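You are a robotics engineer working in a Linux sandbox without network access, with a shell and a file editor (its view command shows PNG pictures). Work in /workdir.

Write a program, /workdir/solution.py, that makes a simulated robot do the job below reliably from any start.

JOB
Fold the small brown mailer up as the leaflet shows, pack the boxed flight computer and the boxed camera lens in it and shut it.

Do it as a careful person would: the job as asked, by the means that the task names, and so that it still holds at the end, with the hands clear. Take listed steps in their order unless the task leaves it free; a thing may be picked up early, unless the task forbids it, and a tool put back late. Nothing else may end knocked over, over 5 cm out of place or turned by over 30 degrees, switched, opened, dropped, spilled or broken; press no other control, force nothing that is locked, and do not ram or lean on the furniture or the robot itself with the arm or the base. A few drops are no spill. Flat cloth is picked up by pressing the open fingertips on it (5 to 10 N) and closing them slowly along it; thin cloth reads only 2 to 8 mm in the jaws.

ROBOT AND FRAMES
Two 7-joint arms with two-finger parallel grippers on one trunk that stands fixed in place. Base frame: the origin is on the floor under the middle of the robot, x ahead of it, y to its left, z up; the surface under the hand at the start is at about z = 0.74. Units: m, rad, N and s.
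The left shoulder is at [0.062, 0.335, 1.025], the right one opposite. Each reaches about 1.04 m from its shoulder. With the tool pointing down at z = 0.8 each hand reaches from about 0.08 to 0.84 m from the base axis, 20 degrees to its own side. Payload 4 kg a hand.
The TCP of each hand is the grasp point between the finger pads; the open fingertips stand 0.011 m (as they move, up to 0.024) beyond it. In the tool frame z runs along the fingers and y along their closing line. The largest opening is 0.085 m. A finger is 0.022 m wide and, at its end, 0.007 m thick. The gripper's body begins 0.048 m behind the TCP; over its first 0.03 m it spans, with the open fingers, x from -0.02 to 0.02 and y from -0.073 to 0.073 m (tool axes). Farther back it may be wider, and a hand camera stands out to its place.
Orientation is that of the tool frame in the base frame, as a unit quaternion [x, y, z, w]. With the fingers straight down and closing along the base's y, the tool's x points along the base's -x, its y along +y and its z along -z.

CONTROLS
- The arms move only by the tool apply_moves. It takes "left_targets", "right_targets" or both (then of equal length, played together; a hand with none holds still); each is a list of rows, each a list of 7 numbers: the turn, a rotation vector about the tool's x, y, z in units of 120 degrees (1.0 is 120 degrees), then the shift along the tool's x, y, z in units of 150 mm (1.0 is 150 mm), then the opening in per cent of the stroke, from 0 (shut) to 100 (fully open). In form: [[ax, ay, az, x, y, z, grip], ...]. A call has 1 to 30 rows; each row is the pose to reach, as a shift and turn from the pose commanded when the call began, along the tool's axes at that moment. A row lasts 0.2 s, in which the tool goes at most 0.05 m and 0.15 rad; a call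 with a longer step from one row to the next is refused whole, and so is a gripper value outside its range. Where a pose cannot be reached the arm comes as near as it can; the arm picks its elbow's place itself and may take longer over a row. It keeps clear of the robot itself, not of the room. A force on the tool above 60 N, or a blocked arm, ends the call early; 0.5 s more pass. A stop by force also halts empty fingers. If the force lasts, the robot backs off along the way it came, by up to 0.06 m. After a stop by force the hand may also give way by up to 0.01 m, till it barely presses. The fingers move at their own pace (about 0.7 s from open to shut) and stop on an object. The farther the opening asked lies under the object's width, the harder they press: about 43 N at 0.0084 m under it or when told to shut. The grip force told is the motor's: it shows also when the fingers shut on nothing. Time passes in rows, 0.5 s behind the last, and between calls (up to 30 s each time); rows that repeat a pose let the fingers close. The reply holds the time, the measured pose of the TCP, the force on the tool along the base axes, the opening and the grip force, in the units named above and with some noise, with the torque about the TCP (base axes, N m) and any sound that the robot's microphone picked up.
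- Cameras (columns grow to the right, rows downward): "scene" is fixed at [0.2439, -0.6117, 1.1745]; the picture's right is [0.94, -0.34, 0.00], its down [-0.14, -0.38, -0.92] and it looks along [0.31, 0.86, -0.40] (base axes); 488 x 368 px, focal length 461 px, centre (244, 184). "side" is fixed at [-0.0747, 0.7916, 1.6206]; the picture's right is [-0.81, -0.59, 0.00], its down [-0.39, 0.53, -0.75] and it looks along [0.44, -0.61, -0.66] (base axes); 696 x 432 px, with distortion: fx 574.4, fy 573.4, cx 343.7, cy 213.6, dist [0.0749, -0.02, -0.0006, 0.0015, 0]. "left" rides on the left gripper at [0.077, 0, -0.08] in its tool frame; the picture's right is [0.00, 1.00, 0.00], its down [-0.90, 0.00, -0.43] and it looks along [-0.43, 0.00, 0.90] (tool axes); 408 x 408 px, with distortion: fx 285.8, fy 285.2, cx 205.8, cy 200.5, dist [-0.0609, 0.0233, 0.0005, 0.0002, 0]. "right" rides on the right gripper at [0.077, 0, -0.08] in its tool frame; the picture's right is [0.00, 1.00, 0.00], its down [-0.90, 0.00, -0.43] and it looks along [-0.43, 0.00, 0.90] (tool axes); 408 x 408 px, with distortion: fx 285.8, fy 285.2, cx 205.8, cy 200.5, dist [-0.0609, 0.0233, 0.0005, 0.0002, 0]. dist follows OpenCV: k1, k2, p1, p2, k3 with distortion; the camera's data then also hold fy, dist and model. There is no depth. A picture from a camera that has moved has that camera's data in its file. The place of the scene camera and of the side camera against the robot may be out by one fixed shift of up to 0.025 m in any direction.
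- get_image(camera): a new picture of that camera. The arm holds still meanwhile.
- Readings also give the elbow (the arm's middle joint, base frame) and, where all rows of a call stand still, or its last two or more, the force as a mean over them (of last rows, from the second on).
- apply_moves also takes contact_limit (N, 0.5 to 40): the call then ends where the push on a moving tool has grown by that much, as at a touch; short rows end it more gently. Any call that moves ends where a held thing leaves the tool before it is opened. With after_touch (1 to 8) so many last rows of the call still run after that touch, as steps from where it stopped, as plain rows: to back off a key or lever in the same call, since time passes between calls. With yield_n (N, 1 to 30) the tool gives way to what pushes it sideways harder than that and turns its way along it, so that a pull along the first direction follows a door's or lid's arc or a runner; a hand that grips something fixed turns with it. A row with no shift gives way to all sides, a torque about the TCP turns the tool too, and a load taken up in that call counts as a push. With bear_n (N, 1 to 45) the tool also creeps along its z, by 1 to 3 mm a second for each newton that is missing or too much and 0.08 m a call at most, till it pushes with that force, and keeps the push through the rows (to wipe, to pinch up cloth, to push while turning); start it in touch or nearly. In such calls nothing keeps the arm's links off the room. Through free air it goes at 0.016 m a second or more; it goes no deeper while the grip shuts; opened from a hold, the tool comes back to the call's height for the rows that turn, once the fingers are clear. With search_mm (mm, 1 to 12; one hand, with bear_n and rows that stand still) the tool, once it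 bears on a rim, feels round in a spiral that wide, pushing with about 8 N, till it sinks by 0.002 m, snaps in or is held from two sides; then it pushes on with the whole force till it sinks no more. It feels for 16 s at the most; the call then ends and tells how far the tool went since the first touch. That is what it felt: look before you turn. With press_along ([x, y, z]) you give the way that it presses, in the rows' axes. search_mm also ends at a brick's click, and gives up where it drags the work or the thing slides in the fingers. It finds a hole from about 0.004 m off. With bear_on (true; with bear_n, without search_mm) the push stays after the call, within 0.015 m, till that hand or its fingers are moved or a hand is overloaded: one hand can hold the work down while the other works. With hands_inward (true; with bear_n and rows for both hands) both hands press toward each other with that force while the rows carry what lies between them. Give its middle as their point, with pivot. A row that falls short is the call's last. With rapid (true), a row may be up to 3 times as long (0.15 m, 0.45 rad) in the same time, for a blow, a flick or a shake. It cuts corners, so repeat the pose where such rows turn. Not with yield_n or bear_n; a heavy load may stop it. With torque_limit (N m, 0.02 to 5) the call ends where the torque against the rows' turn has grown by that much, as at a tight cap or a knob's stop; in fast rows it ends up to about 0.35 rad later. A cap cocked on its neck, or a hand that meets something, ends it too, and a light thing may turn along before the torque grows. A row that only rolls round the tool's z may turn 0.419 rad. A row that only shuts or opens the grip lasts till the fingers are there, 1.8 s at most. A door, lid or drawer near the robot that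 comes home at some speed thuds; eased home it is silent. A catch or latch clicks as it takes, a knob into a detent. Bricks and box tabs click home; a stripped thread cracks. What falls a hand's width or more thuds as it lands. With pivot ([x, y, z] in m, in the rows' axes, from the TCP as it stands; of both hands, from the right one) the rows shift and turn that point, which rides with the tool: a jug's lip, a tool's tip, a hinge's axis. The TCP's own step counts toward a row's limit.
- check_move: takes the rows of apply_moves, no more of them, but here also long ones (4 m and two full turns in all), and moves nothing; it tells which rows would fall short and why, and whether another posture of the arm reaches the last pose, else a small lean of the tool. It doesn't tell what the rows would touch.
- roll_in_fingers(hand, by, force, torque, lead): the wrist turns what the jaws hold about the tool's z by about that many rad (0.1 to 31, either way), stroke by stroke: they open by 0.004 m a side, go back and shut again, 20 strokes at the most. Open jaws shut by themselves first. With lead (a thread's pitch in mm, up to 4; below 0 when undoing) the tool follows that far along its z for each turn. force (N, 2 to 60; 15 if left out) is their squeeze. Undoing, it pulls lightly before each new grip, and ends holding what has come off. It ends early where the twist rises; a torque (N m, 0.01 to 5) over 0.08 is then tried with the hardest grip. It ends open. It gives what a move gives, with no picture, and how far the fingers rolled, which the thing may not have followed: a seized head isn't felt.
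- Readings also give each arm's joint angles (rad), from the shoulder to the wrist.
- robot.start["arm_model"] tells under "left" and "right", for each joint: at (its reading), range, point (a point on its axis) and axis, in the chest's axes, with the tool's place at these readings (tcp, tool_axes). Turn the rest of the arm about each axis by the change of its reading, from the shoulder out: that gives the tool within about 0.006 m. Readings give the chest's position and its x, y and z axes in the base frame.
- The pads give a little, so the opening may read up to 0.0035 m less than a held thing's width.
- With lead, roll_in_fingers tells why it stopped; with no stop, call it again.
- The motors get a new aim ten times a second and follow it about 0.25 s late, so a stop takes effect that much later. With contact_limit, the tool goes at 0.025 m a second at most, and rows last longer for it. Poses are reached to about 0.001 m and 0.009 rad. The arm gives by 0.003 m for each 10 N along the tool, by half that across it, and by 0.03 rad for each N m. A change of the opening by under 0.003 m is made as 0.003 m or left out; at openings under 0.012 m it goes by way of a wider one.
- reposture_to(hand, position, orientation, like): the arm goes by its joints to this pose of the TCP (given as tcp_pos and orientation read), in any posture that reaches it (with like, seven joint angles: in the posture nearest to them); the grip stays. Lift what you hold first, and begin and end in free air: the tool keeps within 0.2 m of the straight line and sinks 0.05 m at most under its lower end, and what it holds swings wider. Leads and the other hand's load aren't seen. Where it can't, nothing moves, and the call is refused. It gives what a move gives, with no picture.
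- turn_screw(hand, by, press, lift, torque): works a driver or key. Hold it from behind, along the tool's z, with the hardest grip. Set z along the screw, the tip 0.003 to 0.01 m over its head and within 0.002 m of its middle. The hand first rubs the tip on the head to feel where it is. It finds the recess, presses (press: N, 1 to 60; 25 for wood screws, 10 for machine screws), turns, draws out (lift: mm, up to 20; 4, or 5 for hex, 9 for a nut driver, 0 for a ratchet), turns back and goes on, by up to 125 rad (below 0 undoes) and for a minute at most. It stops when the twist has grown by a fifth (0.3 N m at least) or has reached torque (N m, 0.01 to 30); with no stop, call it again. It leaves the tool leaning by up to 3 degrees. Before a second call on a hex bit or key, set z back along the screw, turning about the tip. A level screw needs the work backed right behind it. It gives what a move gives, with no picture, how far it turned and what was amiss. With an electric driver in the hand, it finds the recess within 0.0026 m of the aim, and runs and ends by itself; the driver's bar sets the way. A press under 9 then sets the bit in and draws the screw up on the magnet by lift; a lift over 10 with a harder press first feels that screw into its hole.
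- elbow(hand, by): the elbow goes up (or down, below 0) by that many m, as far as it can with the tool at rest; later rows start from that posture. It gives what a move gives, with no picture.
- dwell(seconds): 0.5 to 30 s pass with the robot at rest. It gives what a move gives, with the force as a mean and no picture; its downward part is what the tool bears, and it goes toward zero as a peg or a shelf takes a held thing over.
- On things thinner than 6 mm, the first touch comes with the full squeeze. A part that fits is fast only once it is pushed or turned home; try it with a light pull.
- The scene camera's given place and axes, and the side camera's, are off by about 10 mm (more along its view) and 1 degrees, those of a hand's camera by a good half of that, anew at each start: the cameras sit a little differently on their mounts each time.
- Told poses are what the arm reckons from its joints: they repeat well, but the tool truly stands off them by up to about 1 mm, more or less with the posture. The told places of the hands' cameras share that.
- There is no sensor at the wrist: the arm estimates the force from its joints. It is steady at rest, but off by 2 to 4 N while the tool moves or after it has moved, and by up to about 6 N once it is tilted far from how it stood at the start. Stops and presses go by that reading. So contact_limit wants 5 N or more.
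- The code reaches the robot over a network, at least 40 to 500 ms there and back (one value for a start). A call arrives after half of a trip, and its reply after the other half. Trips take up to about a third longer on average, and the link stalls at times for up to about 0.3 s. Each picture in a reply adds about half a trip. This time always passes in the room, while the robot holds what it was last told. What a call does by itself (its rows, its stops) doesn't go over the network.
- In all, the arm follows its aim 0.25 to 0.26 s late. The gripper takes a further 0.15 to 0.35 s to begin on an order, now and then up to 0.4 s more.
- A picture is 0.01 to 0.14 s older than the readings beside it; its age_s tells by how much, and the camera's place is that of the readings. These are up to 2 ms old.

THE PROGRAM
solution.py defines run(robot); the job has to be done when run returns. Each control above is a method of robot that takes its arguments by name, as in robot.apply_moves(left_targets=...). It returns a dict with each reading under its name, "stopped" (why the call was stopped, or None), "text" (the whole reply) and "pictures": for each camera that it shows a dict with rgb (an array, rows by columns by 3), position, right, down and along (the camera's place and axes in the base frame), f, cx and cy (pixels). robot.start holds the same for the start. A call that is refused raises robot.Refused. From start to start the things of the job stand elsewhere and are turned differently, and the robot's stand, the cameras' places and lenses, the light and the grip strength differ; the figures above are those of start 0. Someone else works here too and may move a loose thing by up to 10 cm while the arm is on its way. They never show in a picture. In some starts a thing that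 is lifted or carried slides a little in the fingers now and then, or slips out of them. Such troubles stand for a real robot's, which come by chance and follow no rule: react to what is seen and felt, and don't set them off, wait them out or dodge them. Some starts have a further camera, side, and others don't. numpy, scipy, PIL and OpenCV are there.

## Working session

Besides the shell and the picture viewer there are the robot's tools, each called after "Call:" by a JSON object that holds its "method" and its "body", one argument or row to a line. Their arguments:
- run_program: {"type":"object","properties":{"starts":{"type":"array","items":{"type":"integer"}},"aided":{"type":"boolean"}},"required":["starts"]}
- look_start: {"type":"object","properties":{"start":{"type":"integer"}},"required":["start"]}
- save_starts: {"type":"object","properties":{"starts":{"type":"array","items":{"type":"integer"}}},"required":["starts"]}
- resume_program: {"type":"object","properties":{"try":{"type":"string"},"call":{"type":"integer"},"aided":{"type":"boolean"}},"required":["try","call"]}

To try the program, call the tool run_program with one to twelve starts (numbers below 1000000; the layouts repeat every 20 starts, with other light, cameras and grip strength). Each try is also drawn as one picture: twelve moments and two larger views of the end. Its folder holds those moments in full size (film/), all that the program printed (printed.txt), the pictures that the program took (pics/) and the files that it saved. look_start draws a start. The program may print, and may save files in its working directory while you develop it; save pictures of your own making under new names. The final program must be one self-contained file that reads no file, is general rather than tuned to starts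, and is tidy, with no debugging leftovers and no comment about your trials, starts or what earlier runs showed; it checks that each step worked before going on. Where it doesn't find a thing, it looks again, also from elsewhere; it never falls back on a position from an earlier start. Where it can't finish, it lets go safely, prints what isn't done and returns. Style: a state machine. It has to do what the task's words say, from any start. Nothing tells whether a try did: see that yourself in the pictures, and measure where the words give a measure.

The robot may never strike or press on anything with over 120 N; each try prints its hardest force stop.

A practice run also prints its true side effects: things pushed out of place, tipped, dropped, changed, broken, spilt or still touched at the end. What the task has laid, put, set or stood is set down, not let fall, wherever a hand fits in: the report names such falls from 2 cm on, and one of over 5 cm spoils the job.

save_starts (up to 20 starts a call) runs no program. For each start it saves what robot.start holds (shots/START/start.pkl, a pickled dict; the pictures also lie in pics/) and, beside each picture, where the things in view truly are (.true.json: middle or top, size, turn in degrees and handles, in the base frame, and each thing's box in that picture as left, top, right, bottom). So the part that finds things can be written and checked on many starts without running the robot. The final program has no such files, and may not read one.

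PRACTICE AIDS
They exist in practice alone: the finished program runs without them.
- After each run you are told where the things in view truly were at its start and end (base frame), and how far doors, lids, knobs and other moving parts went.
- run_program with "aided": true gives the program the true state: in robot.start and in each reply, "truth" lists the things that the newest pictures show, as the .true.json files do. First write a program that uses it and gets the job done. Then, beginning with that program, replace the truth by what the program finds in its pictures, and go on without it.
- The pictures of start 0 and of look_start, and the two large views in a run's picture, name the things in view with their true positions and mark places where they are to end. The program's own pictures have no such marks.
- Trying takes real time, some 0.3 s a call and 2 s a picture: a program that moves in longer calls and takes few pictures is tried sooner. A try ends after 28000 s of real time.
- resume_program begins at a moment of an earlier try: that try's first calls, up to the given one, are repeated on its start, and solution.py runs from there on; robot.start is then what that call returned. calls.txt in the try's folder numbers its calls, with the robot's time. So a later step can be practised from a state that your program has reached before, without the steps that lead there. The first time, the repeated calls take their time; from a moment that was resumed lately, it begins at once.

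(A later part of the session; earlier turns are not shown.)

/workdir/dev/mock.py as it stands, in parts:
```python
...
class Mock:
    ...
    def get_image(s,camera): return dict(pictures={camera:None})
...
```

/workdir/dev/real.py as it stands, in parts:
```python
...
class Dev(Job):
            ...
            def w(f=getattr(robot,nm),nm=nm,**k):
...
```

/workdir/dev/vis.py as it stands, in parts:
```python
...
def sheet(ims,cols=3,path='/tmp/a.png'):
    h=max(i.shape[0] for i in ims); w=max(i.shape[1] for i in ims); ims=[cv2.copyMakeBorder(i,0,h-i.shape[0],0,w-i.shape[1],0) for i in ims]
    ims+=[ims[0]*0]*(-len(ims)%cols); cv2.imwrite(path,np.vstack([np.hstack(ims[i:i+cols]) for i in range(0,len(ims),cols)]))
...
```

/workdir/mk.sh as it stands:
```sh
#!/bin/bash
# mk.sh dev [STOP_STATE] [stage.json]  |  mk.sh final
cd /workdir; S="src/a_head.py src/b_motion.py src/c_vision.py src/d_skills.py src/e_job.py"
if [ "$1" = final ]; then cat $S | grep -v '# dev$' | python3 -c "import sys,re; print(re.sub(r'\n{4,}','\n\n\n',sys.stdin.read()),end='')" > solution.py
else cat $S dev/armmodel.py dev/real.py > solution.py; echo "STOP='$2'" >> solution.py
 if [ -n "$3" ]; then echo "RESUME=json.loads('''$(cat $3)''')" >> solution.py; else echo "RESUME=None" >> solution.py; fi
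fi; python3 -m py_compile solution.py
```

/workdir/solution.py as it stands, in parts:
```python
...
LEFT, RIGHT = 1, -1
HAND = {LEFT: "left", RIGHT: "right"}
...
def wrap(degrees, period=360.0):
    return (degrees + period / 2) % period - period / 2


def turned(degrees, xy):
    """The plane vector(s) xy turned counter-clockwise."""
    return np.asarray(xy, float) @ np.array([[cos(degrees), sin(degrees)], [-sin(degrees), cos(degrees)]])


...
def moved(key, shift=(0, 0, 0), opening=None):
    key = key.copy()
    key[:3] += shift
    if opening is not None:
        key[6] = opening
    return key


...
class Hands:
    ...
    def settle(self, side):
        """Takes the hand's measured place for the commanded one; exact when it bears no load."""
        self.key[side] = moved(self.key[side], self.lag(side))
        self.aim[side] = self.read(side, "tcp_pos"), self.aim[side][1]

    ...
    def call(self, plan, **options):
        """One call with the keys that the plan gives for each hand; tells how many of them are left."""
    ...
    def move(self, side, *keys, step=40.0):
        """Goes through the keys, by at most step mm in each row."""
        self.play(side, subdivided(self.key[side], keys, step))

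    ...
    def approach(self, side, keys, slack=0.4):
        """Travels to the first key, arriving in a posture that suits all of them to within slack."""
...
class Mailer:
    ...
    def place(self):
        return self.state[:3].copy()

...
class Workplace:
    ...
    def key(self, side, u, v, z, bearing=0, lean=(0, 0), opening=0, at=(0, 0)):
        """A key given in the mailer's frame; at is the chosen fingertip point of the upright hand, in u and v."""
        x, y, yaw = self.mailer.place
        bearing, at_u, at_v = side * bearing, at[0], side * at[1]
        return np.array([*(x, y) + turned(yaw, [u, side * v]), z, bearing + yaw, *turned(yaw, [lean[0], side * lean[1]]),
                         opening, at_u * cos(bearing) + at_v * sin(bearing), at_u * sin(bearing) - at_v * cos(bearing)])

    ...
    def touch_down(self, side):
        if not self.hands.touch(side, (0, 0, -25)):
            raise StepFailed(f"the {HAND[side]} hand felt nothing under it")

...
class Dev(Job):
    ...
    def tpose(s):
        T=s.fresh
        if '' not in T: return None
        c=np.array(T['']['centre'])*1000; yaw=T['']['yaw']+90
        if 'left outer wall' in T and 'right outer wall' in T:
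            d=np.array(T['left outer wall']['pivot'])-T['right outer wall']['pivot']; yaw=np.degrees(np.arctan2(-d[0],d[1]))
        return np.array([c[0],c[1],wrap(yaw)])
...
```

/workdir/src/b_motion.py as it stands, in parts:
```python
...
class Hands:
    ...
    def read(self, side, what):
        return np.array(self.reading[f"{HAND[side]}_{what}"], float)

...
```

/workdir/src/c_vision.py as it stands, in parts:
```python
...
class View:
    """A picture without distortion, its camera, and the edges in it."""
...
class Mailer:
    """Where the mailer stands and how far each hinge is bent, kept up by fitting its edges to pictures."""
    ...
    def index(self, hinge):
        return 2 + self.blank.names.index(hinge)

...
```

```bash
cd /workdir; grep -v ' lag ' runs/042_start6/printed.txt | sed -n 1,125p | cut -c1-190
```

```text
== SURVEY call 0 t0.0 real 0 cpu 0
33 survey [428   9   8] err [ 0.5 -0.  -0.2] q0.54 [0.49, 0.51, 0.46, 0.5, 0.53, 0.56, 0.49, 0.5, 0.58] 
36 look [429   9   8] err [ 0.6 -0.1 -0.2] q0.54  
== RAISE_LID call 36 t118.8 real 157 cpu 10
47 look [428   8   8] err [ 0.3 -1.   0.3] q0.50  
58 look [405   2   8] err [ 0.3 -0.3 -0.2] q0.56  
63 look [405   1   8] err [ 0.2 -1.   0.4] q0.51  
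73 look [402   0   6] err [-0.1 -0.6 -0.1] q0.55  
79 look [402  -1   6] err [-0.4 -1.5  0.3] q0.53  
91 look [399   0   3] err [ 0.1 -0.5 -0.1] q0.54  
97 look [399  -2   4] err [-0.2 -1.6 -0. ] q0.53  
105   push [263   0   1] F[12  3  3] w86
111   crank [216   0  52] F[ 5 -2  9] w86 box[0 2 0] t86
115 look [400   1   3] err [0.8 0.9 0. ] q0.51   t41/44
120   pinched [211   0  28] F[-3 -1  0] w3 box[-1 -1  0] t88
131   rise [ -9   1 181] F[ 2  1 -2] w3 box[-1 -1  0] bw103 fw2 l6 low2
142 look [401   0   3] err [ 0.3 -0.9  0.1] q0.56   bw50 t34/31
== FRONT_WALL call 142 t374.9 real 501 cpu 22
151 look [401   1   3] err [-0.5  0.1  0.5] q0.48  
163 look [473   0   2] err [ 0.3 -0.5  0.4] q0.51  
167 look [473   1   2] err [-0.1  0.2  0.6] q0.53  
174   push [-105   24    1] F[-10  -4   5] w0
180   crank [-52  23  60] F[-4 -4 10] w0 box[ 7 -1 -1] bw43 fw82
184 look [480  -1   1] err [ 0.1 -0.9 -0.2] q0.52   fw43/41
189   over [ -9 -27  22] F[-4 -2  7] w0 box[0 0 0] bw43 fw156 lfe-62 rfe-62
197 look [478   0   1] err [ 0.6 -0.1 -0. ] q0.57   fw92 lfe-34/-34 rfe-33/-34
== BACK_WALL call 197 t515.1 real 708 cpu 31
203 look [477   0   2] err [ 0.5 -0.   0.3] q0.56  
211   over [11 40 26] F[ 4 -4 15] w0 box[ 0  0 -1] bw151 fw89 l-3 lbe-39 lfe-34 rbe-39 t31
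220 look [477  -1   2] err [ 0.4 -0.7  0.8] q0.64   bw91 lfe-33/-34 lbe-20/-19 rfe-35/-34 rbe-21/-19
== LEFT_EARS call 220 t584.8 real 803 cpu 36
227 look [477  -2   2] err [-0.4 -1.5  0.7] q0.56  
236   ear [26 60 12] F[ 0 -1 -1] w0 box[1 3 0] bw83 fw88 lbe149 lfe-34 rbe-19 rfe-34
242   ear [-25  60  13] F[2 0 1] w0 box[2 4 0] bw83 fw86 lbe89 lfe158 rbe-19 rfe-34
247 look [480   1   2] err [ 0.8 -1.2  0.1] q0.56   fw83/86 bw84/83 lfe93/94 lbe91/89
== LEFT_WALL call 247 t676.4 real 926 cpu 42
255   push [  1 215  -1] F[-3 12  3] w86
261   crank [  1 163  56] F[-2  2  6] w86 box[0 1 0] bw83 fw86 lbe89 lfe94 liw81 lwt6 rbe-19 rfe-34
267   rise [  0 108  74] F[ 0 -1  1] w0 box[0 1 0] bw83 fw86 lbe89 lfe94 liw66 low65 lwt8 rbe-19 rfe-34
271   in [28 84 29] F[-7 -2  6] w15 box[ 4  2 -2] bw83 fw86 lbe90 lfe90 liw125 low90 lwt45 rbe-19 rfe-34
274   shut [30 87 28] F[-3  0  4] w10 box[ 5  2 -2] bw83 fw86 lbe90 lfe90 liw120 low90 lwt59 rbe-19 rfe-34
281   shut20 [31 86 16] F[-4  3 19] w10 box[ 5  2 -2] bw83 fw86 lbe90 lfe90 liw108 low90 lwt72 rbe-19 rfe-34
    282 heard: click
285   shut28 [31 86 14] F[-7  4 22] w10 box[ 5  2 -2] bw88 fw88 lbe90 lfe90 liw86 low90 lwt94 rbe-18 rfe-34
292 look [493  -2   1] err [ 4.1 -1.4 -0.3] q0.62   low85/90 lwt100/95 liw70/86
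Could not roll over the left wall: the left inner wall stands at 70 degrees.
293   failed  box[-3  0  0] bw89 fw89 lbe90 lfe90 liw86 low90 lwt95 rbe-18 rfe-34 t30
324 look [491  -3   2] err [ 2.9 -3.1  0.6] q0.54   low86/90 lwt95/94 liw94/86
== RIGHT_EARS call 324 t888.6 real 1191 cpu 52
332 look [490  -1   1] err [ 2.3 -1.4 -0.7] q0.62   lbe99/89 liw94/86
341   ear [ 26 -61  13] F[ 0 -3  1] w0 box[-1 -2  1] bw89 lbe90 lfe90 liw87 low90 lwt93 rbe151 rfe-34
348   ear [-25 -59  13] F[ 0  0 -1] w0 box[-2 -3  1] bw89 fw89 lbe89 lfe89 liw88 low90 lwt93 rbe90 rfe160
354 look [491  -5   2] err [ 2.3 -1.2 -0. ] q0.59   fw88/89 bw89/89 lbe98/89 liw96/88 rfe85/95 rbe87/90
== RIGHT_WALL call 354 t985.3 real 1328 cpu 58
    355 right awkward 1.75 1.84
360   push [   1 -207    1] F[ 2 -9  2] w85
366   crank [   1 -153   61] F[ 0 -4  9] w86 box[-2  6  1] lbe90 lfe90 liw88 low90 lwt92 rbe90 rfe95 riw85 rwt4
372   rise [   0 -108   73] F[ 1 -2  1] w0 box[-3  2  0] lbe90 lfe90 liw88 low90 lwt92 rbe90 rfe95 riw67 row64 rwt7
376   in [ 30 -81  28] F[-3  5  4] w15 box[3 0 3] lbe89 lfe89 liw89 low90 lwt92 rbe90 rfe90 riw127 row91 rwt44
379   shut [ 29 -83  26] F[-3  3  2] w9 box[2 1 2] lbe89 lfe89 liw89 low90 lwt92 rbe90 rfe90 riw121 row90 rwt58
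386   shut20 [ 32 -83  19] F[-4  0 18] w10 box[-1  1  1] lbe89 lfe89 liw89 low90 lwt91 rbe90 rfe90 riw110 row90 rwt70
    387 heard: click
390   shut28 [ 32 -83  16] F[-5 -1 27] w10 box[-2  1  1] lbe89 lfe89 liw89 low90 lwt91 rbe89 rfe89 riw86 row90 rwt94
403 look [490 -11   2] err [ 0.2 -5.1  0. ] q0.60   fw89 bw90 liw96/89 row94/90 rwt96/94 riw90/86
== PACK_COMPUTER call 403 t1097.6 real 1540 cpu 63
408 pick blue [386. 305. -28.] err [-2.1  1.1 -0.3]
412   grip [-91 319   9] F[-1  0  1] w51
414   grip [-19  -9 108] F[ 0 -2  0] w51
417 look [492  -9   2] err [ 2.4 -3.1  0.1] q0.57   liw96/89
418   grip [  3 -31  31] F[ 0 -3  0] w51
419   down [  7 -36  19] F[ 0 -3  2] w51
429 look [491 -12   2] err [ 0.5 -5.4  0. ] q0.59   liw96/89
== PACK_LENS call 429 t1155.9 real 1601 cpu 66
434 pick red [ 400. -294.  134.] err [ 2.6 -2.6  0.3]
438   grip [-101 -277    9] F[ 1 -1  1] w46
440   grip [-20  11 106] F[ 0 -2 -1] w46
443 look [490 -11   2] err [ 0.2 -3.9  0.1] q0.59   liw96/89 rfe83/89
444   grip [ 1 34 31] F[0 0 0] w46
445   down [ 6 39 17] F[0 0 1] w46
454 look [490 -11   2] err [-0.2 -3.5  0.2] q0.63   liw96/89 rfe83/89
== LEFT_WING call 454 t1211.2 real 1656 cpu 68
461 look [490 -12   2] err [ 0.1 -4.7  0.3] q0.55   rfe83/89
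471   wing [30 43 97] F[ 0 -2 -1] w0 box[0 3 0] l-2 lw164
481 look [489 -12   3] err [-0.2 -2.6  0.1] q0.63   lw98/98 liw96/89 rfe82/89 rwt98/92
== RIGHT_WING call 481 t1287.1 real 1767 cpu 71
489 look [490 -10   3] err [ 1.1 -1.1 -0.4] q0.58   lbe100/89 liw97/89 rfe81/89 rwt98/92
499   wing [ 29 -44  98] F[ 0 -2  1] w0 box[ 0 -1  1] l-2 lw97 rw157
505 look [492 -10   3] err [ 1.8  1.7 -0.1] q0.61   lbe98/90 rw98 rwt99/91
== TUCK call 505 t1366.8 real 1879 cpu 75
511   tuck [ 16   0 139] F[-1  0  3] w0 box[-2 -2  0] bw89 fw90 l-2 lw96 rw93 t122
521 look [489 -15   3] err [-0.6 -2.6  0.2] q0.64   t64/65 rfe80/89 rwt98/91
== SHUT call 521 t1415.0 real 1953 cpu 77
    522 right awkward 2.18 12.49
528 look [491 -12   4] err [0.9 0.3 0.7] q0.56   lbe97/89 rwt97/91
531   wedge [ 23  -3 146] F[ 1 -1  2] w30 box[ 0  0 -1] bw90 l2 lw96 rw93 t117
534   swung [-38  -2  74] F[ 1 -2  1] w30 box[ 2  0 -1] fw90 l63 lw96 rw93 t116
537   pressed [-25  -2  66] F[0 1 4] w47 box[-1 -1 -1] bw91 fw89 l86 lw96 rw93 t94
543   home [-38   0  57] F[ 1 -3 15] w0 box[-1  0 -1] bw91 fw89 l92 lw96 rw93 t88
551 look [491 -13   4] err [ 1.1 -1.2  0.7] q0.63   l91 lbe97/90 rfe79/89 rwt99/91
The mailer is folded, packed and shut.
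end 1510.1 real 2058 cpu 80
```

```bash
cd /workdir; for s in 9 7 4; do echo "#### $s"; grep -E '^==|Could|stopped|heard|awkward|refused|survey|Not done' runs/042_start$s/printed.txt | cut -c1-170; done
```

```text
#### 9
== SURVEY call 0 t0.0 real 0 cpu 0
29 survey [439 -79 112] err [-0.   0.8  0.1] q0.59 [0.55, 0.6, 0.56, 0.58, 0.61, 0.55, 0.52, 0.61, 0.53] 
== RAISE_LID call 32 t75.7 real 116 cpu 10
Could not raise the lid off the table: the blank does not follow the fingers.
== RAISE_LID call 233 t442.4 real 552 cpu 36
Could not raise the lid off the table: the finger slipped off the tuck.
== RAISE_LID call 317 t626.7 real 793 cpu 48
== FRONT_WALL call 359 t725.6 real 933 cpu 53
Could not fold up the front wall: the finger slipped off the front wall.
== FRONT_WALL call 426 t885.6 real 1100 cpu 64
Could not fold up the front wall: the finger slipped off the front wall.
== FRONT_WALL call 475 t997.5 real 1227 cpu 74
Could not fold up the front wall: the finger slipped off the front wall.
== FRONT_WALL call 524 t1100.1 real 1335 cpu 84
== BACK_WALL call 551 t1167.6 real 1438 cpu 90
== LEFT_EARS call 573 t1228.9 real 1537 cpu 95
== LEFT_WALL call 601 t1321.7 real 1673 cpu 101
    624 stopped stopped in row 15 (left hand): the held thing left the tool; the commanded pose is now the measured one
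    637 heard: click
Could not roll over the left wall: the left wall top stands at 58 degrees.
== RIGHT_EARS call 681 t1509.2 real 1914 cpu 111
== RIGHT_WALL call 709 t1594.3 real 2044 cpu 116
    742 heard: click
== PACK_COMPUTER call 759 t1694.2 real 2224 cpu 121
== PACK_LENS call 784 t1745.7 real 2282 cpu 123
== LEFT_WING call 809 t1796.5 real 2334 cpu 125
== RIGHT_WING call 838 t1863.9 real 2445 cpu 127
== TUCK call 860 t1935.8 real 2549 cpu 130
== SHUT call 877 t1980.3 real 2629 cpu 132
    878 right awkward 3.04 12.4
Could not shut the lid: the right hand was held up (out of reach).
== SHUT call 918 t2091.9 real 2737 cpu 139
Could not shut the lid: the lid stands at 52 degrees.
== SHUT call 975 t2241.3 real 2878 cpu 146
Could not shut the lid: the lid stands at 52 degrees.
== SHUT call 1033 t2406.5 real 3041 cpu 154
Could not shut the lid: the lid stands at 52 degrees.
Not done: shut the lid.
#### 7
== SURVEY call 0 t0.0 real 0 cpu 0
30 survey [369  43  -1] err [-0.9 -0.6 -0.1] q0.57 [0.55, 0.51, 0.53, 0.54, 0.53, 0.53, 0.56, 0.54, 0.59] 
== RAISE_LID call 33 t109.1 real 147 cpu 10
== FRONT_WALL call 104 t290.5 real 402 cpu 18
    156 stopped stopped in row 4 (left hand): the force on the tool passed its limit at 60 N (the readings are from after the 
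Could not fold up the front wall: the right hand was held up (stopped in row 4 (left hand): the force on the tool passed its limit at 60 N (the readings are from after th
== FRONT_WALL call 189 t487.6 real 640 cpu 33
    202 stopped stopped in row 4 (left hand): the force on the tool passed its limit at 60 N (the readings are from after the 
Could not fold up the front wall: the right hand was held up (stopped in row 4 (left hand): the force on the tool passed its limit at 60 N (the readings are from after th
== FRONT_WALL call 236 t628.4 real 783 cpu 43
Could not fold up the front wall: the finger slipped off the front wall.
== FRONT_WALL call 293 t778.0 real 932 cpu 53
== BACK_WALL call 336 t877.4 real 1056 cpu 60
== LEFT_EARS call 358 t939.2 real 1136 cpu 66
== LEFT_WALL call 388 t1027.3 real 1251 cpu 71
    422 heard: click
Could not roll over the left wall: the left wall top stands at 68 degrees.
== RIGHT_EARS call 464 t1221.6 real 1529 cpu 82
== RIGHT_WALL call 493 t1311.5 real 1674 cpu 87
    515 stopped stopped in row 15 (right hand): the held thing left the tool; the commanded pose is now the measured one
    528 heard: click
== PACK_COMPUTER call 546 t1442.3 real 1898 cpu 91
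    556 heard: thud
    556 stopped stopped in row 30 (left hand): the held thing left the tool; the commanded pose is now the measured one
Could not pack the flight computer: the left hand was held up (stopped in row 30 (left hand): the held thing left the tool; the commanded pose is now the measured one).
== PACK_COMPUTER call 587 t1545.7 real 1999 cpu 95
== PACK_LENS call 611 t1582.7 real 2039 cpu 97
== LEFT_WING call 637 t1631.9 real 2095 cpu 99
== RIGHT_WING call 663 t1699.5 real 2199 cpu 103
Could not turn in the lid's right wing: the right wing stands at 28 degrees.
== TUCK call 715 t1839.3 real 2370 cpu 109
== SHUT call 738 t1893.7 real 2441 cpu 111
#### 4
== SURVEY call 0 t0.0 real 0 cpu 0
28 survey [ 469 -172   26] err [ 0.  -1.1 -0. ] q0.57 [0.51, 0.52, 0.58, 0.56, 0.57, 0.58, 0.44, 0.5, 0.51] 
== RAISE_LID call 31 t94.0 real 132 cpu 10
Could not raise the lid off the table: the finger slipped off the tuck.
== RAISE_LID call 174 t429.0 real 491 cpu 29
== FRONT_WALL call 217 t539.9 real 686 cpu 35
Could not fold up the front wall: the finger slipped off the front wall.
== FRONT_WALL call 286 t726.3 real 869 cpu 47
Could not fold up the front wall: the finger slipped off the front wall.
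== FRONT_WALL call 339 t870.1 real 1035 cpu 57
Could not fold up the front wall: the finger slipped off the front wall.
== FRONT_WALL call 390 t1007.0 real 1163 cpu 68
== BACK_WALL call 417 t1079.6 real 1253 cpu 74
== LEFT_EARS call 440 t1143.7 real 1343 cpu 79
== LEFT_WALL call 470 t1239.3 real 1471 cpu 85
    492 stopped stopped in row 15 (left hand): the held thing left the tool; the commanded pose is now the measured one
    505 heard: click
Could not roll over the left wall: the left wall top stands at 106 degrees.
== RIGHT_EARS call 543 t1426.6 real 1731 cpu 95
== RIGHT_WALL call 572 t1519.5 real 1862 cpu 100
    592 stopped stopped in row 15 (right hand): the held thing left the tool; the commanded pose is now the measured one
    605 heard: click
== PACK_COMPUTER call 621 t1623.2 real 2037 cpu 105
== PACK_LENS call 646 t1668.0 real 2085 cpu 107
== LEFT_WING call 671 t1717.6 real 2136 cpu 110
== RIGHT_WING call 696 t1786.2 real 2244 cpu 113
Could not turn in the lid's right wing: the right wing stands at 34 degrees.
== TUCK call 747 t1926.4 real 2430 cpu 119
== SHUT call 770 t1982.8 real 2505 cpu 122
    771 right awkward 2.4 12.31
```

```bash
cd /workdir; grep -v ' lag ' runs/042_start9/printed.txt | awk '$1+0<560 || /^==|^Could/' | sed -n 1,85p | cut -c1-150
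```

```text
== SURVEY call 0 t0.0 real 0 cpu 0
29 survey [439 -79 112] err [-0.   0.8  0.1] q0.59 [0.55, 0.6, 0.56, 0.58, 0.61, 0.55, 0.52, 0.61, 0.53] 
32 look [439 -79 112] err [-0.1  1.   0. ] q0.60  
== RAISE_LID call 32 t75.7 real 116 cpu 10
37 pick blue [463. 259.   2.] err [-2.1 -1.2 -0.2]
41   grip [ 305 -147   10] F[-1 -1  2] w52
42   grip [413 -95  22] F[-1  0 -1] w52
43   down [413 -96  10] F[-1  0  0] w52
50 look [439 -79 112] err [0.  0.9 0. ] q0.60  
53 pick red [ 395. -322.  172.] err [-2.3  0.7  0.1]
57   grip [-209  130    9] F[ 2  0 -1] w46
58   grip [-237  163   22] F[-1 -1 -2] w46
59   down [-237  163    9] F[0 0 0] w46
66 look [439 -79 112] err [-0.   0.7  0. ] q0.60  
72 look [439 -80 112] err [-0.1 -0.3  0.3] q0.55  
83 look [402 -11 111] err [-0.1  0.4  0.2] q0.57  
89 look [402 -11 112] err [0.  0.4 0.4] q0.51  
100 look [398  -3  91] err [-0.7 -0.5 -0.2] q0.57  
106 look [398  -4  91] err [-0.9 -1.3  0.3] q0.52  
118 look [404  -2  74] err [-0.   0.4  0.5] q0.60  
125 look [402  -2  73] err [-2.4 -0.1  0.1] q0.54  
137 look [404  -2  54] err [-0.3 -0.2  0.3] q0.62  
144 look [402  -2  54] err [-2.1 -0.4 -0.3] q0.60  
154 look [396  -1  30] err [-1.1  0.3 -0.2] q0.58  
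160 look [395  -2  30] err [-2.2 -0.7 -0.4] q0.57  
171 look [390   1  19] err [-0.7  0.5  0.2] q0.57  
178 look [388   0  18] err [-2.6 -0.8 -0.2] q0.57  
188 look [390   2  11] err [-1.2  0.7  0.1] q0.57  
194 look [389   1  11] err [-2.5 -0.2 -0.2] q0.57  
205 look [390   1   8] err [-0.8  0.5  0. ] q0.56  
Could not raise the lid off the table: the blank does not follow the fingers.
206   failed  box[ 1 -1  0] 
233 look [390   1   8] err [-0.7  1.2 -0.1] q0.56   bw0 t0
== RAISE_LID call 233 t442.4 real 552 cpu 36
240 look [389   0   8] err [-2.1  0.2 -0.3] q0.59  
250 look [391   1   5] err [-0.5  0.7  0.1] q0.56  
257 look [389   0   5] err [-2.  -0.1 -0.2] q0.58  
268 look [394   1   3] err [-0.2  0.2  0.3] q0.57  
273 look [394   0   3] err [ 0.1 -0.9  0. ] q0.50  
281   push [262   0   1] F[12  3  0] w86
Could not raise the lid off the table: the finger slipped off the tuck.
287   failed  box[0 1 0] t93
317 look [393   2   3] err [-0.8  1.4  0. ] q0.56   bw0 t52
== RAISE_LID call 317 t626.7 real 793 cpu 48
323 look [394   1   3] err [-0.3 -0.2 -0.1] q0.51  
331 look [394   3   3] err [-0.2  1.7  0.3] q0.48   t48/47
337   pinched [211   1  27] F[1 1 2] w3 box[ 0 -2  0] t89
348   rise [-12  -1 176] F[ 3  1 -2] w3 box[ 1 -6  0] bw105 l6
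359 look [394   0   3] err [-0.5  2.   0.2] q0.59   bw49 t32/32
== FRONT_WALL call 359 t725.6 real 933 cpu 53
369 look [393  -2   3] err [-2.5  0.1 -0.1] q0.50  
380 look [473  -1   0] err [-1.5  0.9 -0. ] q0.55  
384 look [473  -1   0] err [-2.3  1.2  0.1] q0.51  
391   push [-106   24    0] F[-9 -1  4] w0
Could not fold up the front wall: the finger slipped off the front wall.
394   failed  box[ 8 -3  0] bw42 fw4
426 look [478  -1   0] err [-1.4  1.8  0.2] q0.56   fw4 lfe-1/1 rfe1/1
== FRONT_WALL call 426 t885.6 real 1100 cpu 64
431 look [477   0   0] err [-2.1  3.4  0.1] q0.52  
440   push [-106   23    0] F[-11  -1   4] w0
Could not fold up the front wall: the finger slipped off the front wall.
445   failed  box[ 7 -4  0] bw42 fw75
475 look [481  -2   0] err [-0.6  1.  -0.2] q0.55   fw23 lfe10/1 rfe10/1
== FRONT_WALL call 475 t997.5 real 1227 cpu 74
481 look [482  -1   0] err [-0.1  2.1 -0.3] q0.50   fw22/36 lfe10/1
488   push [-95  25   2] F[-7 -1  6] w0
Could not fold up the front wall: the finger slipped off the front wall.
490   failed  box[ 1 -3  0] bw42 fw63
524 look [483  -3   0] err [-0.4  1.3 -0. ] q0.55   fw26 lfe9/1 rfe9/1
== FRONT_WALL call 524 t1100.1 real 1335 cpu 84
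529 look [483  -2   0] err [-0.2  2.2 -0.2] q0.51   fw25/36 lfe9/1
537 look [481  -3   0] err [-2.8  0.6 -0.2] q0.47   fw33/36 lfe7/1
542   over [ -7 -28  22] F[-3 -2  7] w0 box[ 4 -2  0] bw42 fw154 lfe-56 rfe-56
551 look [484  -3   0] err [-1.1  0.6  0.1] q0.63   fw92 lfe-30/-30 rfe-30/-30
== BACK_WALL call 551 t1167.6 real 1438 cpu 90
558 look [484  -4   0] err [-1.  -0.5  0. ] q0.50  
== LEFT_EARS call 573 t1228.9 real 1537 cpu 95
== LEFT_WALL call 601 t1321.7 real 1673 cpu 101
Could not roll over the left wall: the left wall top stands at 58 degrees.
== RIGHT_EARS call 681 t1509.2 real 1914 cpu 111
== RIGHT_WALL call 709 t1594.3 real 2044 cpu 116
numpy/_core/fromnumeric.py:3860: RuntimeWarning: Mean o
  return _methods._mean(a, axis=axis, dtype=dtype,
numpy/_core/_methods.py:144: RuntimeWarning: invalid va
  ret = ret.dtype.type(ret / rcount)
```

```bash
cd /workdir; for s in 7 4; do echo "## $s"; grep -v ' lag ' runs/042_start$s/printed.txt | sed -n '1,/== BACK_WALL/p' | cut -c1-130; done
```

```text
## 7
== SURVEY call 0 t0.0 real 0 cpu 0
30 survey [369  43  -1] err [-0.9 -0.6 -0.1] q0.57 [0.55, 0.51, 0.53, 0.54, 0.53, 0.53, 0.56, 0.54, 0.59] 
33 look [369  43  -1] err [-0.7 -0.6 -0.1] q0.57  
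== RAISE_LID call 33 t109.1 real 147 cpu 10
43 look [369  43  -1] err [-0.7 -1.4  0.3] q0.59  
53 look [344   0   0] err [-1.7  0.1 -0.3] q0.59  
59 look [344  -1   0] err [-1.9 -0.7 -0.3] q0.56  
67   push [264   0   1] F[13  1  2] w86
73   crank [216   0  51] F[ 6 -1  8] w86 box[1 2 0] t86
77 look [344  -1   0] err [-1.5 -1.9  0.2] q0.51   t41/43
82   pinched [212   0  28] F[5 0 0] w3 box[2 2 0] t90
93   rise [-10  -1 179] F[ 4 -1 -3] w3 box[ 0 -1 -1] bw104 fw2 l6 low2
104 look [343  -1   0] err [-1.8  0.3 -0.1] q0.58   bw48 t32/32
== FRONT_WALL call 104 t290.5 real 402 cpu 18
115 look [344  -2   0] err [-1.4 -1.2  0.4] q0.55  
126 look [447  -1  -1] err [-1.8 -0.3 -0.1] q0.52  
133 look [448  -2  -1] err [-1.2 -1.2  0. ] q0.50  
144 look [458   0   0] err [-1.3 -0.7 -0.2] q0.57  
149 look [459   1   0] err [-0.4  0.3 -0.3] q0.55  
    156 stopped stopped in row 4 (left hand): the force on the tool passed its limit at 60 N (the readings are from after the 
Could not fold up the front wall: the right hand was held up (stopped in row 4 (left hand): the force on the tool passed its limit
157   failed  box[ 6 -3  0] bw42
189 look [463  -2   0] err [-2.3 -0.8  0.2] q0.56   fw1 lfe-1/1 rfe-1/0
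== FRONT_WALL call 189 t487.6 real 640 cpu 33
196 look [464  -1   0] err [-1.4  0.2  0.2] q0.52  
    202 stopped stopped in row 4 (left hand): the force on the tool passed its limit at 60 N (the readings are from after the 
Could not fold up the front wall: the right hand was held up (stopped in row 4 (left hand): the force on the tool passed its limit
203   failed  box[ 6 -3  0] bw43
236 look [467  -4  -1] err [-2.6 -0.4 -0.2] q0.57   fw1 lfe-1/1 rfe-1/0
== FRONT_WALL call 236 t628.4 real 783 cpu 43
244 look [469  -3  -1] err [-1.2  0.5 -0.3] q0.53  
253   push [-104   23    0] F[-10  -2   4] w0
Could not fold up the front wall: the finger slipped off the front wall.
259   failed  box[ 8 -3  0] bw43 fw95
293 look [471  -6  -1] err [-1.7 -0.7 -0.1] q0.56   fw41 lfe8/1 rfe1/0
== FRONT_WALL call 293 t778.0 real 932 cpu 53
302 look [472  -2   0] err [-1.4  2.8  0.2] q0.50   lfe8/1
312 look [462   1  -1] err [-1.2  0.3 -0.2] q0.58   lfe7/1
316 look [463   3  -1] err [-0.3  1.6 -0.4] q0.54   lfe7/1
323 look [462   1  -1] err [-0.8 -0.  -0.1] q0.52   fw50/47
328   over [ -8 -28  21] F[-2 -3  6] w0 box[ 3 -1  0] bw42 fw156 lfe-61 rfe-61
336 look [463   0  -1] err [-1.5  0.1 -0.3] q0.62   fw93 lfe-33/-33 rfe-33/-33
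== BACK_WALL call 336 t877.4 real 1056 cpu 60
## 4
== SURVEY call 0 t0.0 real 0 cpu 0
28 survey [ 469 -172   26] err [ 0.  -1.1 -0. ] q0.57 [0.51, 0.52, 0.58, 0.56, 0.57, 0.58, 0.44, 0.5, 0.51] 
31 look [ 469 -173   26] err [ 0.3 -2.1  0. ] q0.55  
== RAISE_LID call 31 t94.0 real 132 cpu 10
36 pick blue [513. 184.  27.] err [0.5 1.7 0.1]
40   grip [193 303  10] F[0 1 0] w51
41   grip [293 362  22] F[0 1 0] w52
42   down [292 362  10] F[-1  1  2] w52
49 look [ 469 -173   26] err [ 0.2 -1.8 -0. ] q0.53  
58 look [ 470 -173   25] err [ 0.7 -2.2 -0.2] q0.50  
70 look [435 -40  24] err [-0.7 -3.6 -0. ] q0.58  
78 look [436 -38  24] err [ 0.1 -2.1 -0.1] q0.54  
88 look [426 -10  10] err [-0.7 -1.9 -0.2] q0.58  
94 look [427 -10  10] err [-0.1 -2.2 -0.2] q0.58  
104 look [428  -4   5] err [-0.  -2.3 -0.2] q0.57  
111 look [428  -5   5] err [ 0.3 -2.6 -0.2] q0.60  
122 look [426  -1   3] err [ 0.6 -3.2  0.2] q0.57  
127 look [426   0   3] err [ 1.3 -1.6 -0. ] q0.54  
135   push [262   0   1] F[12  1  0] w86
Could not raise the lid off the table: the finger slipped off the tuck.
141   failed  box[0 2 0] t92
174 look [425   0   3] err [-0.1 -1.6  0. ] q0.58   bw0 t52
== RAISE_LID call 174 t429.0 real 491 cpu 29
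181 look [427   2   2] err [ 1.8 -0.2 -0.4] q0.54  
189 look [424   0   3] err [-2.  -2.4  0.1] q0.48   t47/46
195   pinched [212   0  27] F[4 0 0] w3 box[2 2 0] t90
207   rise [-11   0 176] F[ 1  1 -3] w3 box[ 1  0 -1] bw106 l6
217 look [425   0   3] err [-1.  -1.   0.1] q0.62   bw49 t34
== FRONT_WALL call 217 t539.9 real 686 cpu 35
226 look [426  -2   3] err [ 0.  -2.6  0.1] q0.54  
236 look [475   0   0] err [-0.9 -2.5  0. ] q0.57  
241 look [476   1   0] err [-0.3 -1.3 -0.2] q0.59  
248   push [-109   25    0] F[-9  1  0] w0
Could not fold up the front wall: the finger slipped off the front wall.
251   failed  box[ 4 -1  0] bw43
286 look [478  -1   1] err [-0.9 -1.6 -0.1] q0.61   fw-1 lfe-1/1 rfe1/0
== FRONT_WALL call 286 t726.3 real 869 cpu 47
294 look [479   0   0] err [-0.3 -1.2 -0.2] q0.61  
302   push [-108   24    0] F[-10  -1   0] w0
Could not fold up the front wall: the finger slipped off the front wall.
306   failed  box[ 6 -1  0] bw43 fw8
339 look [481  -2   1] err [-0.8 -1.4  0.2] q0.61   fw-0 lfe1/1 rfe1/0
== FRONT_WALL call 339 t870.1 real 1035 cpu 57
347 look [482  -2   1] err [-0.  -1.1 -0.1] q0.59   fw-0/8
354   push [-107   24    0] F[-12  -1   2] w0
Could not fold up the front wall: the finger slipped off the front wall.
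359   failed  box[ 4 -1  0] bw43 fw84
390 look [484  -4   1] err [-0.4 -1.6  0.1] q0.60   fw43 lfe3/1 rfe3/0
== FRONT_WALL call 390 t1007.0 real 1163 cpu 68
397 look [484  -2   0] err [ 0.2 -0.3 -0.2] q0.60  
404 look [484  -4   1] err [-0.9 -1.6 -0.1] q0.60   fw45/42
409   over [ -8 -29  21] F[-4 -1  7] w0 box[2 1 0] bw43 fw156 lfe-61 rfe-61
417 look [485  -5   1] err [ 0.2 -1.8 -0.1] q0.62   fw91 lfe-34/-33 rfe-31/-33
== BACK_WALL call 417 t1079.6 real 1253 cpu 74
```

```bash
cd /workdir; ls runs/042_start7 | grep -v look_ | tr '\n' ' '; ls runs/042_start7/film; sed -n 148,160p runs/042_start7/calls.txt | cut -c1-260; ls runs/042_start7/pics | sed -n 1,5p; ls runs/042_start7/pics | wc -l
```

```text
calls.txt film film.png pics printed.txt solution.py stage_BACK_WALL_0.json stage_FRONT_WALL_0.json stage_FRONT_WALL_1.json stage_FRONT_WALL_2.json stage_FRONT_WALL_3.json stage_LEFT_EARS_0.json stage_LEFT_WALL_0.json stage_LEFT_WING_0.json stage_PACK_COMPUTER_0.json stage_PACK_COMPUTER_1.json stage_PACK_LENS_0.json stage_RAISE_LID_0.json stage_RIGHT_EARS_0.json stage_RIGHT_WALL_0.json stage_RIGHT_WING_0.json stage_SHUT_0.json stage_SURVEY_0.json stage_TUCK_0.json 00_0s.png
01_327s.png
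02_686s.png
03_1028s.png
04_1136s.png
05_1380s.png
06_1549s.png
07_1700s.png
08_1773s.png
09_1895s.png
10_1934s.png
11_1985s.png
148 387.1 s get_image
149 387.5 s get_image
150 390.8 s apply_moves
151 392.3 s apply_moves
152 396.8 s apply_moves
153 397.9 s apply_moves
154 399.9 s apply_moves
155 400.9 s apply_moves
156 402.4 s apply_moves
157 402.6 s get_image
158 404.9 s apply_moves
159 409.1 s apply_moves
160 410.1 s apply_moves
000_left.json
000_left.png
000_right.json
000_right.png
000_scene.json
430
```

```bash
cd /workdir; ls runs/042_start7/pics | grep -E '^(14|15)' | tr '\n' ' '; cat > dev/lk.py <<'E'
exec(open('/workdir/dev/vis.py').read())
def load(run,n):
    D=pickle.load(open(f'/workdir/runs/{run}/look_{n:04d}.pkl','rb')); V=[View(p,m.copy()) for p,m in D['views']]; m=Mailer(); m.state=D['state'].copy(); return D,V,m
def short(n): return ''.join(w[0] for w in n.split())
def truth_state(D,m):
    s=m.state.copy()
    if D['tp'] is not None: s[:3]=D['tp']
    for h in m.blank.names[1:]:
        if short(h) in D['A']: s[m.index(h)]=D['A'][short(h)]
    return s
def pics(run,*names,k=2,cols=3):
    sheet([cv2.resize(cv2.imread(f'/workdir/runs/{run}/{n}'),None,fx=k,fy=k,interpolation=cv2.INTER_CUBIC) for n in names],cols)
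E
python3 - <<'E'
import json
print(json.load(open('/workdir/runs/042_start7/pics/000_scene.json')).keys())
E
```

```text
147_left.json 147_left.png 148_right.json 148_right.png 149_scene.json 149_scene.png 154_left.json 154_left.png 155_right.json 155_right.png 156_scene.json 156_scene.png dict_keys(['position', 'right', 'down', 'along', 'f', 'cx', 'cy', 'age_s'])
```

```bash
cd /workdir; python3 - <<'E'
exec(open('dev/lk.py').read())
pics('042_start7','pics/149_scene.png','pics/156_scene.png','pics/147_left.png','pics/148_right.png',k=1.6,cols=2)
E
ls runs/042_start7/pics | grep png | sed -n 40,62p | tr '\n' ' '
```

```text
149_scene.png 154_left.png 155_right.png 156_scene.png 165_left.png 166_right.png 168_scene.png 171_left.png 172_right.png 173_scene.png 181_scene.png 192_left.png 196_left.png 200_left.png 202_left.png 205_right.png 209_right.png 213_right.png 216_right.png 222_left.png 223_right.png 224_scene.png 231_scene.png 
```

View /tmp/a.png

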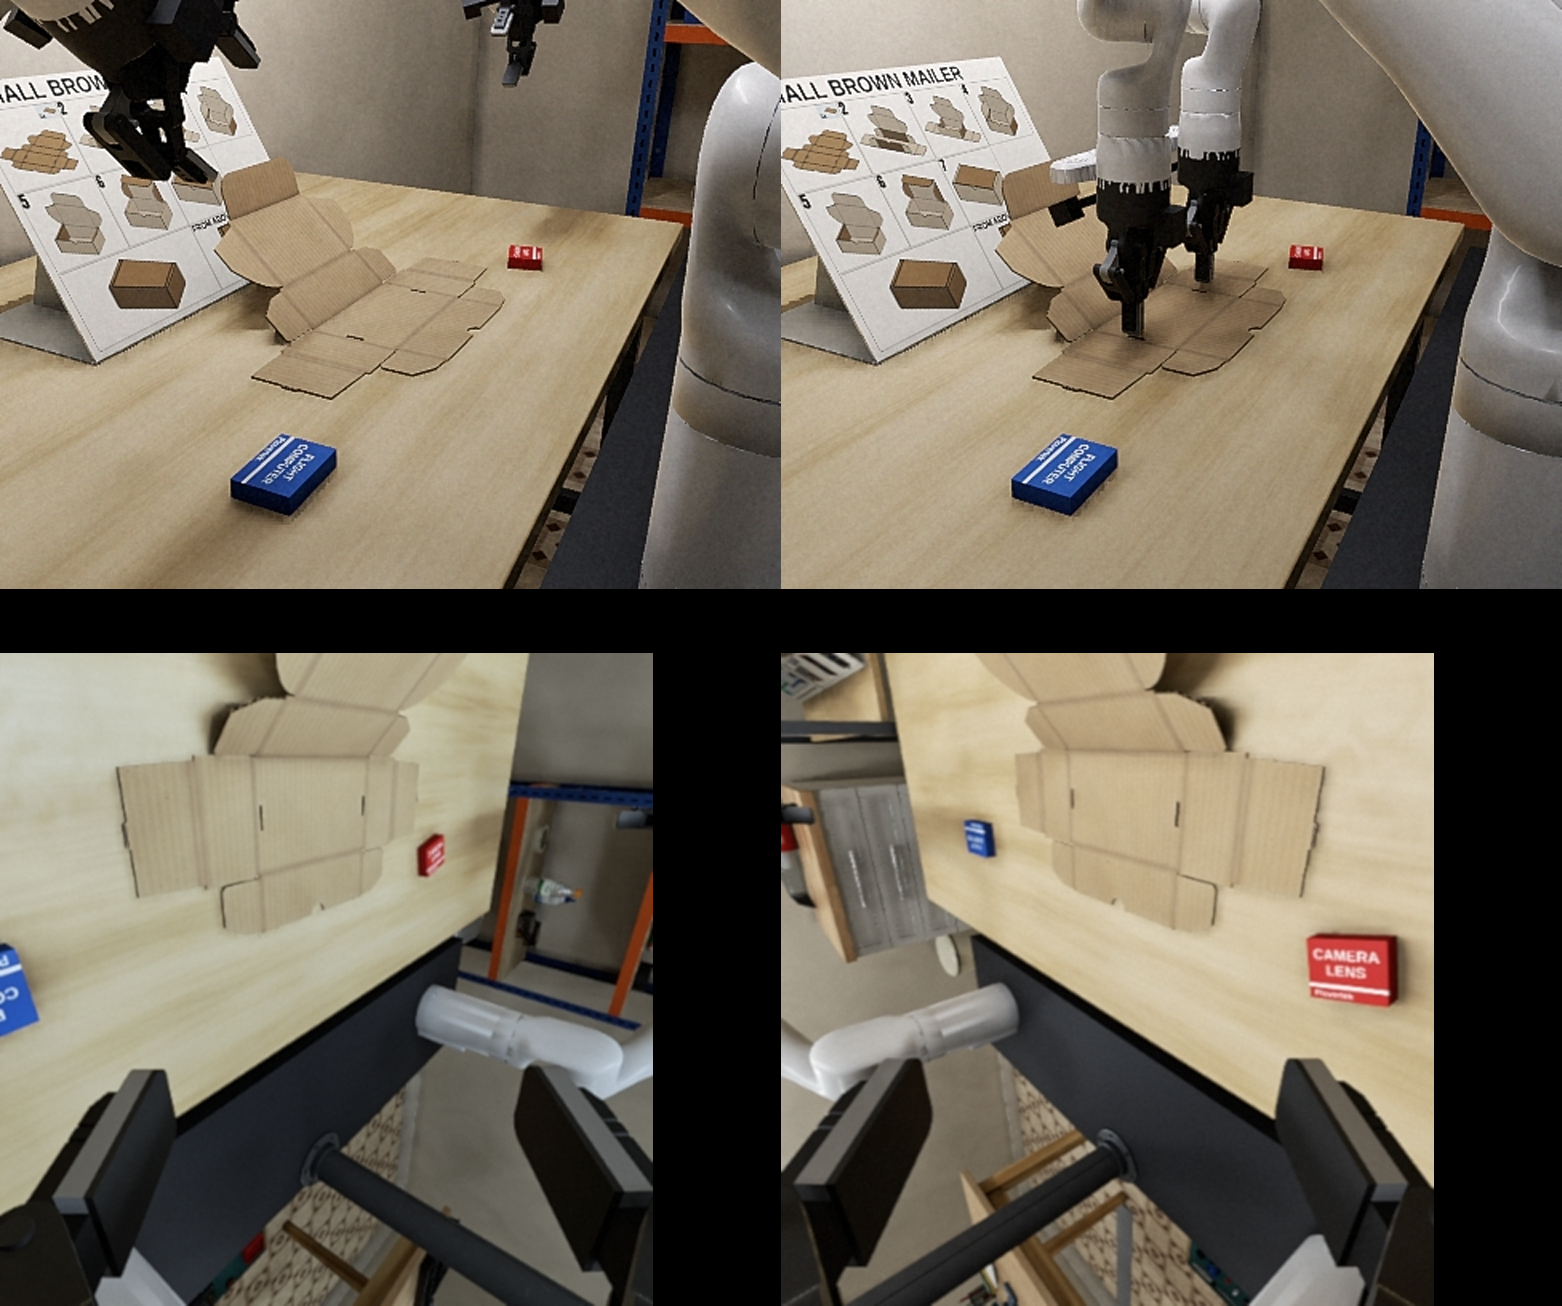

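```bash
cd /workdir; python3 - <<'E'
exec(open('dev/lk.py').read())
pics('042_start7','pics/181_scene.png','pics/231_scene.png',k=1.6,cols=2)
E
```

```text
(no output)
```

View /tmp/a.png

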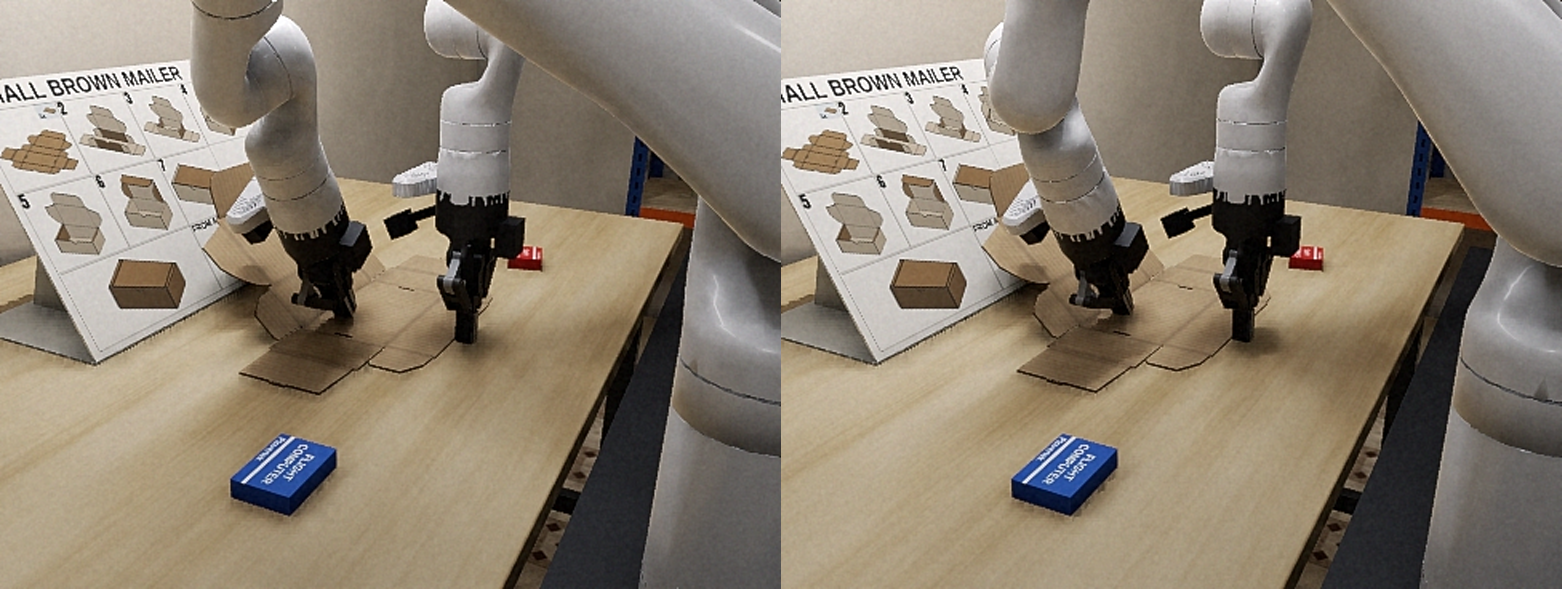

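```bash
cd /workdir; cat > dev/exp8.py <<'E'

def run(robot):
    d=Dev(robot); H=d.hands; m=d.mailer
    def truth():
        robot.get_image(camera='scene'); p=d.tpose()
        if p is not None: m.state[:3]=p
        return m.place
    truth()
    def slide(tag,change,pair=((0,182),(0,-182)),force=12,step=12,opening=0,spin=1,lean=0):
        start=m.place; change=np.array(change,float); pts=dict(zip((LEFT,RIGHT),map(np.array,pair))); mid=(pts[1]+pts[-1])/2
        n=int(max(2,np.ceil((np.linalg.norm(change[:2])+np.radians(abs(change[2]))*np.linalg.norm(pts[1]-mid))/step),abs(change[2])/7))
        def finger(side,s,z):
            c=start[:2]+turned(start[2],mid)+s*change[:2]; b=spin*(s-.5)*change[2]
            return np.array([*c+turned(start[2]+s*change[2],pts[side]-mid),z,b,*turned(b,(-lean,0)),opening,-11 if lean else 0,0])
        for side in HAND:
            if H.key[side][2]>100: H.approach(side,[finger(side,0,13),finger(side,1,3)])
            else: H.move(side,finger(side,0,13))
        for side in HAND: d.touch_down(side)
        H.call({side:[finger(side,s,H.key[side][2]) for s in [0,0,0,*np.linspace(0,1,n+1)[1:],1,1]] for side in HAND},bear_n=force)
        F=[H.read(s,'force').round() for s in HAND]
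        for side in HAND: H.settle(side)
        H.call({side:[moved(H.key[side],(0,0,12))] for side in HAND})
        for side in HAND: H.settle(side)
        e=truth(); got=np.r_[e[:2]+turned(e[2],mid)-start[:2]-turned(start[2],mid),wrap(e[2]-start[2])]
        print(tag,change,got.round(1),*F)
    slide('first',(-45,0,0))
    def turn(): return -25 if m.place[2]>0 else 25
    slide('B',(0,0,turn())); slide('6N',(0,0,turn()),force=6); slide('25N',(0,0,turn()),force=25); slide('fast',(0,0,turn()),step=28); slide('slow',(0,0,turn()),step=4)
    slide('open',(0,0,turn()),opening=40); slide('nospin',(0,0,turn()),spin=0); slide('lean',(0,0,turn()),lean=15)
    slide('R120',(0,0,turn()),pair=((0,118),(0,-118))); slide('R200',(0,0,turn()),pair=((0,202),(0,-202)))
    slide('diag',(0,0,turn()),pair=((165,100),(-80,-108)))
    slide('x',(-40,0,0),force=25); slide('xlean',(40,0,0),lean=15); slide('xfloor',(-40,0,0),pair=((0,75),(0,-75)))
E
./mk.sh dev; cat dev/exp8.py >> solution.py
```

```text
(no output)
```

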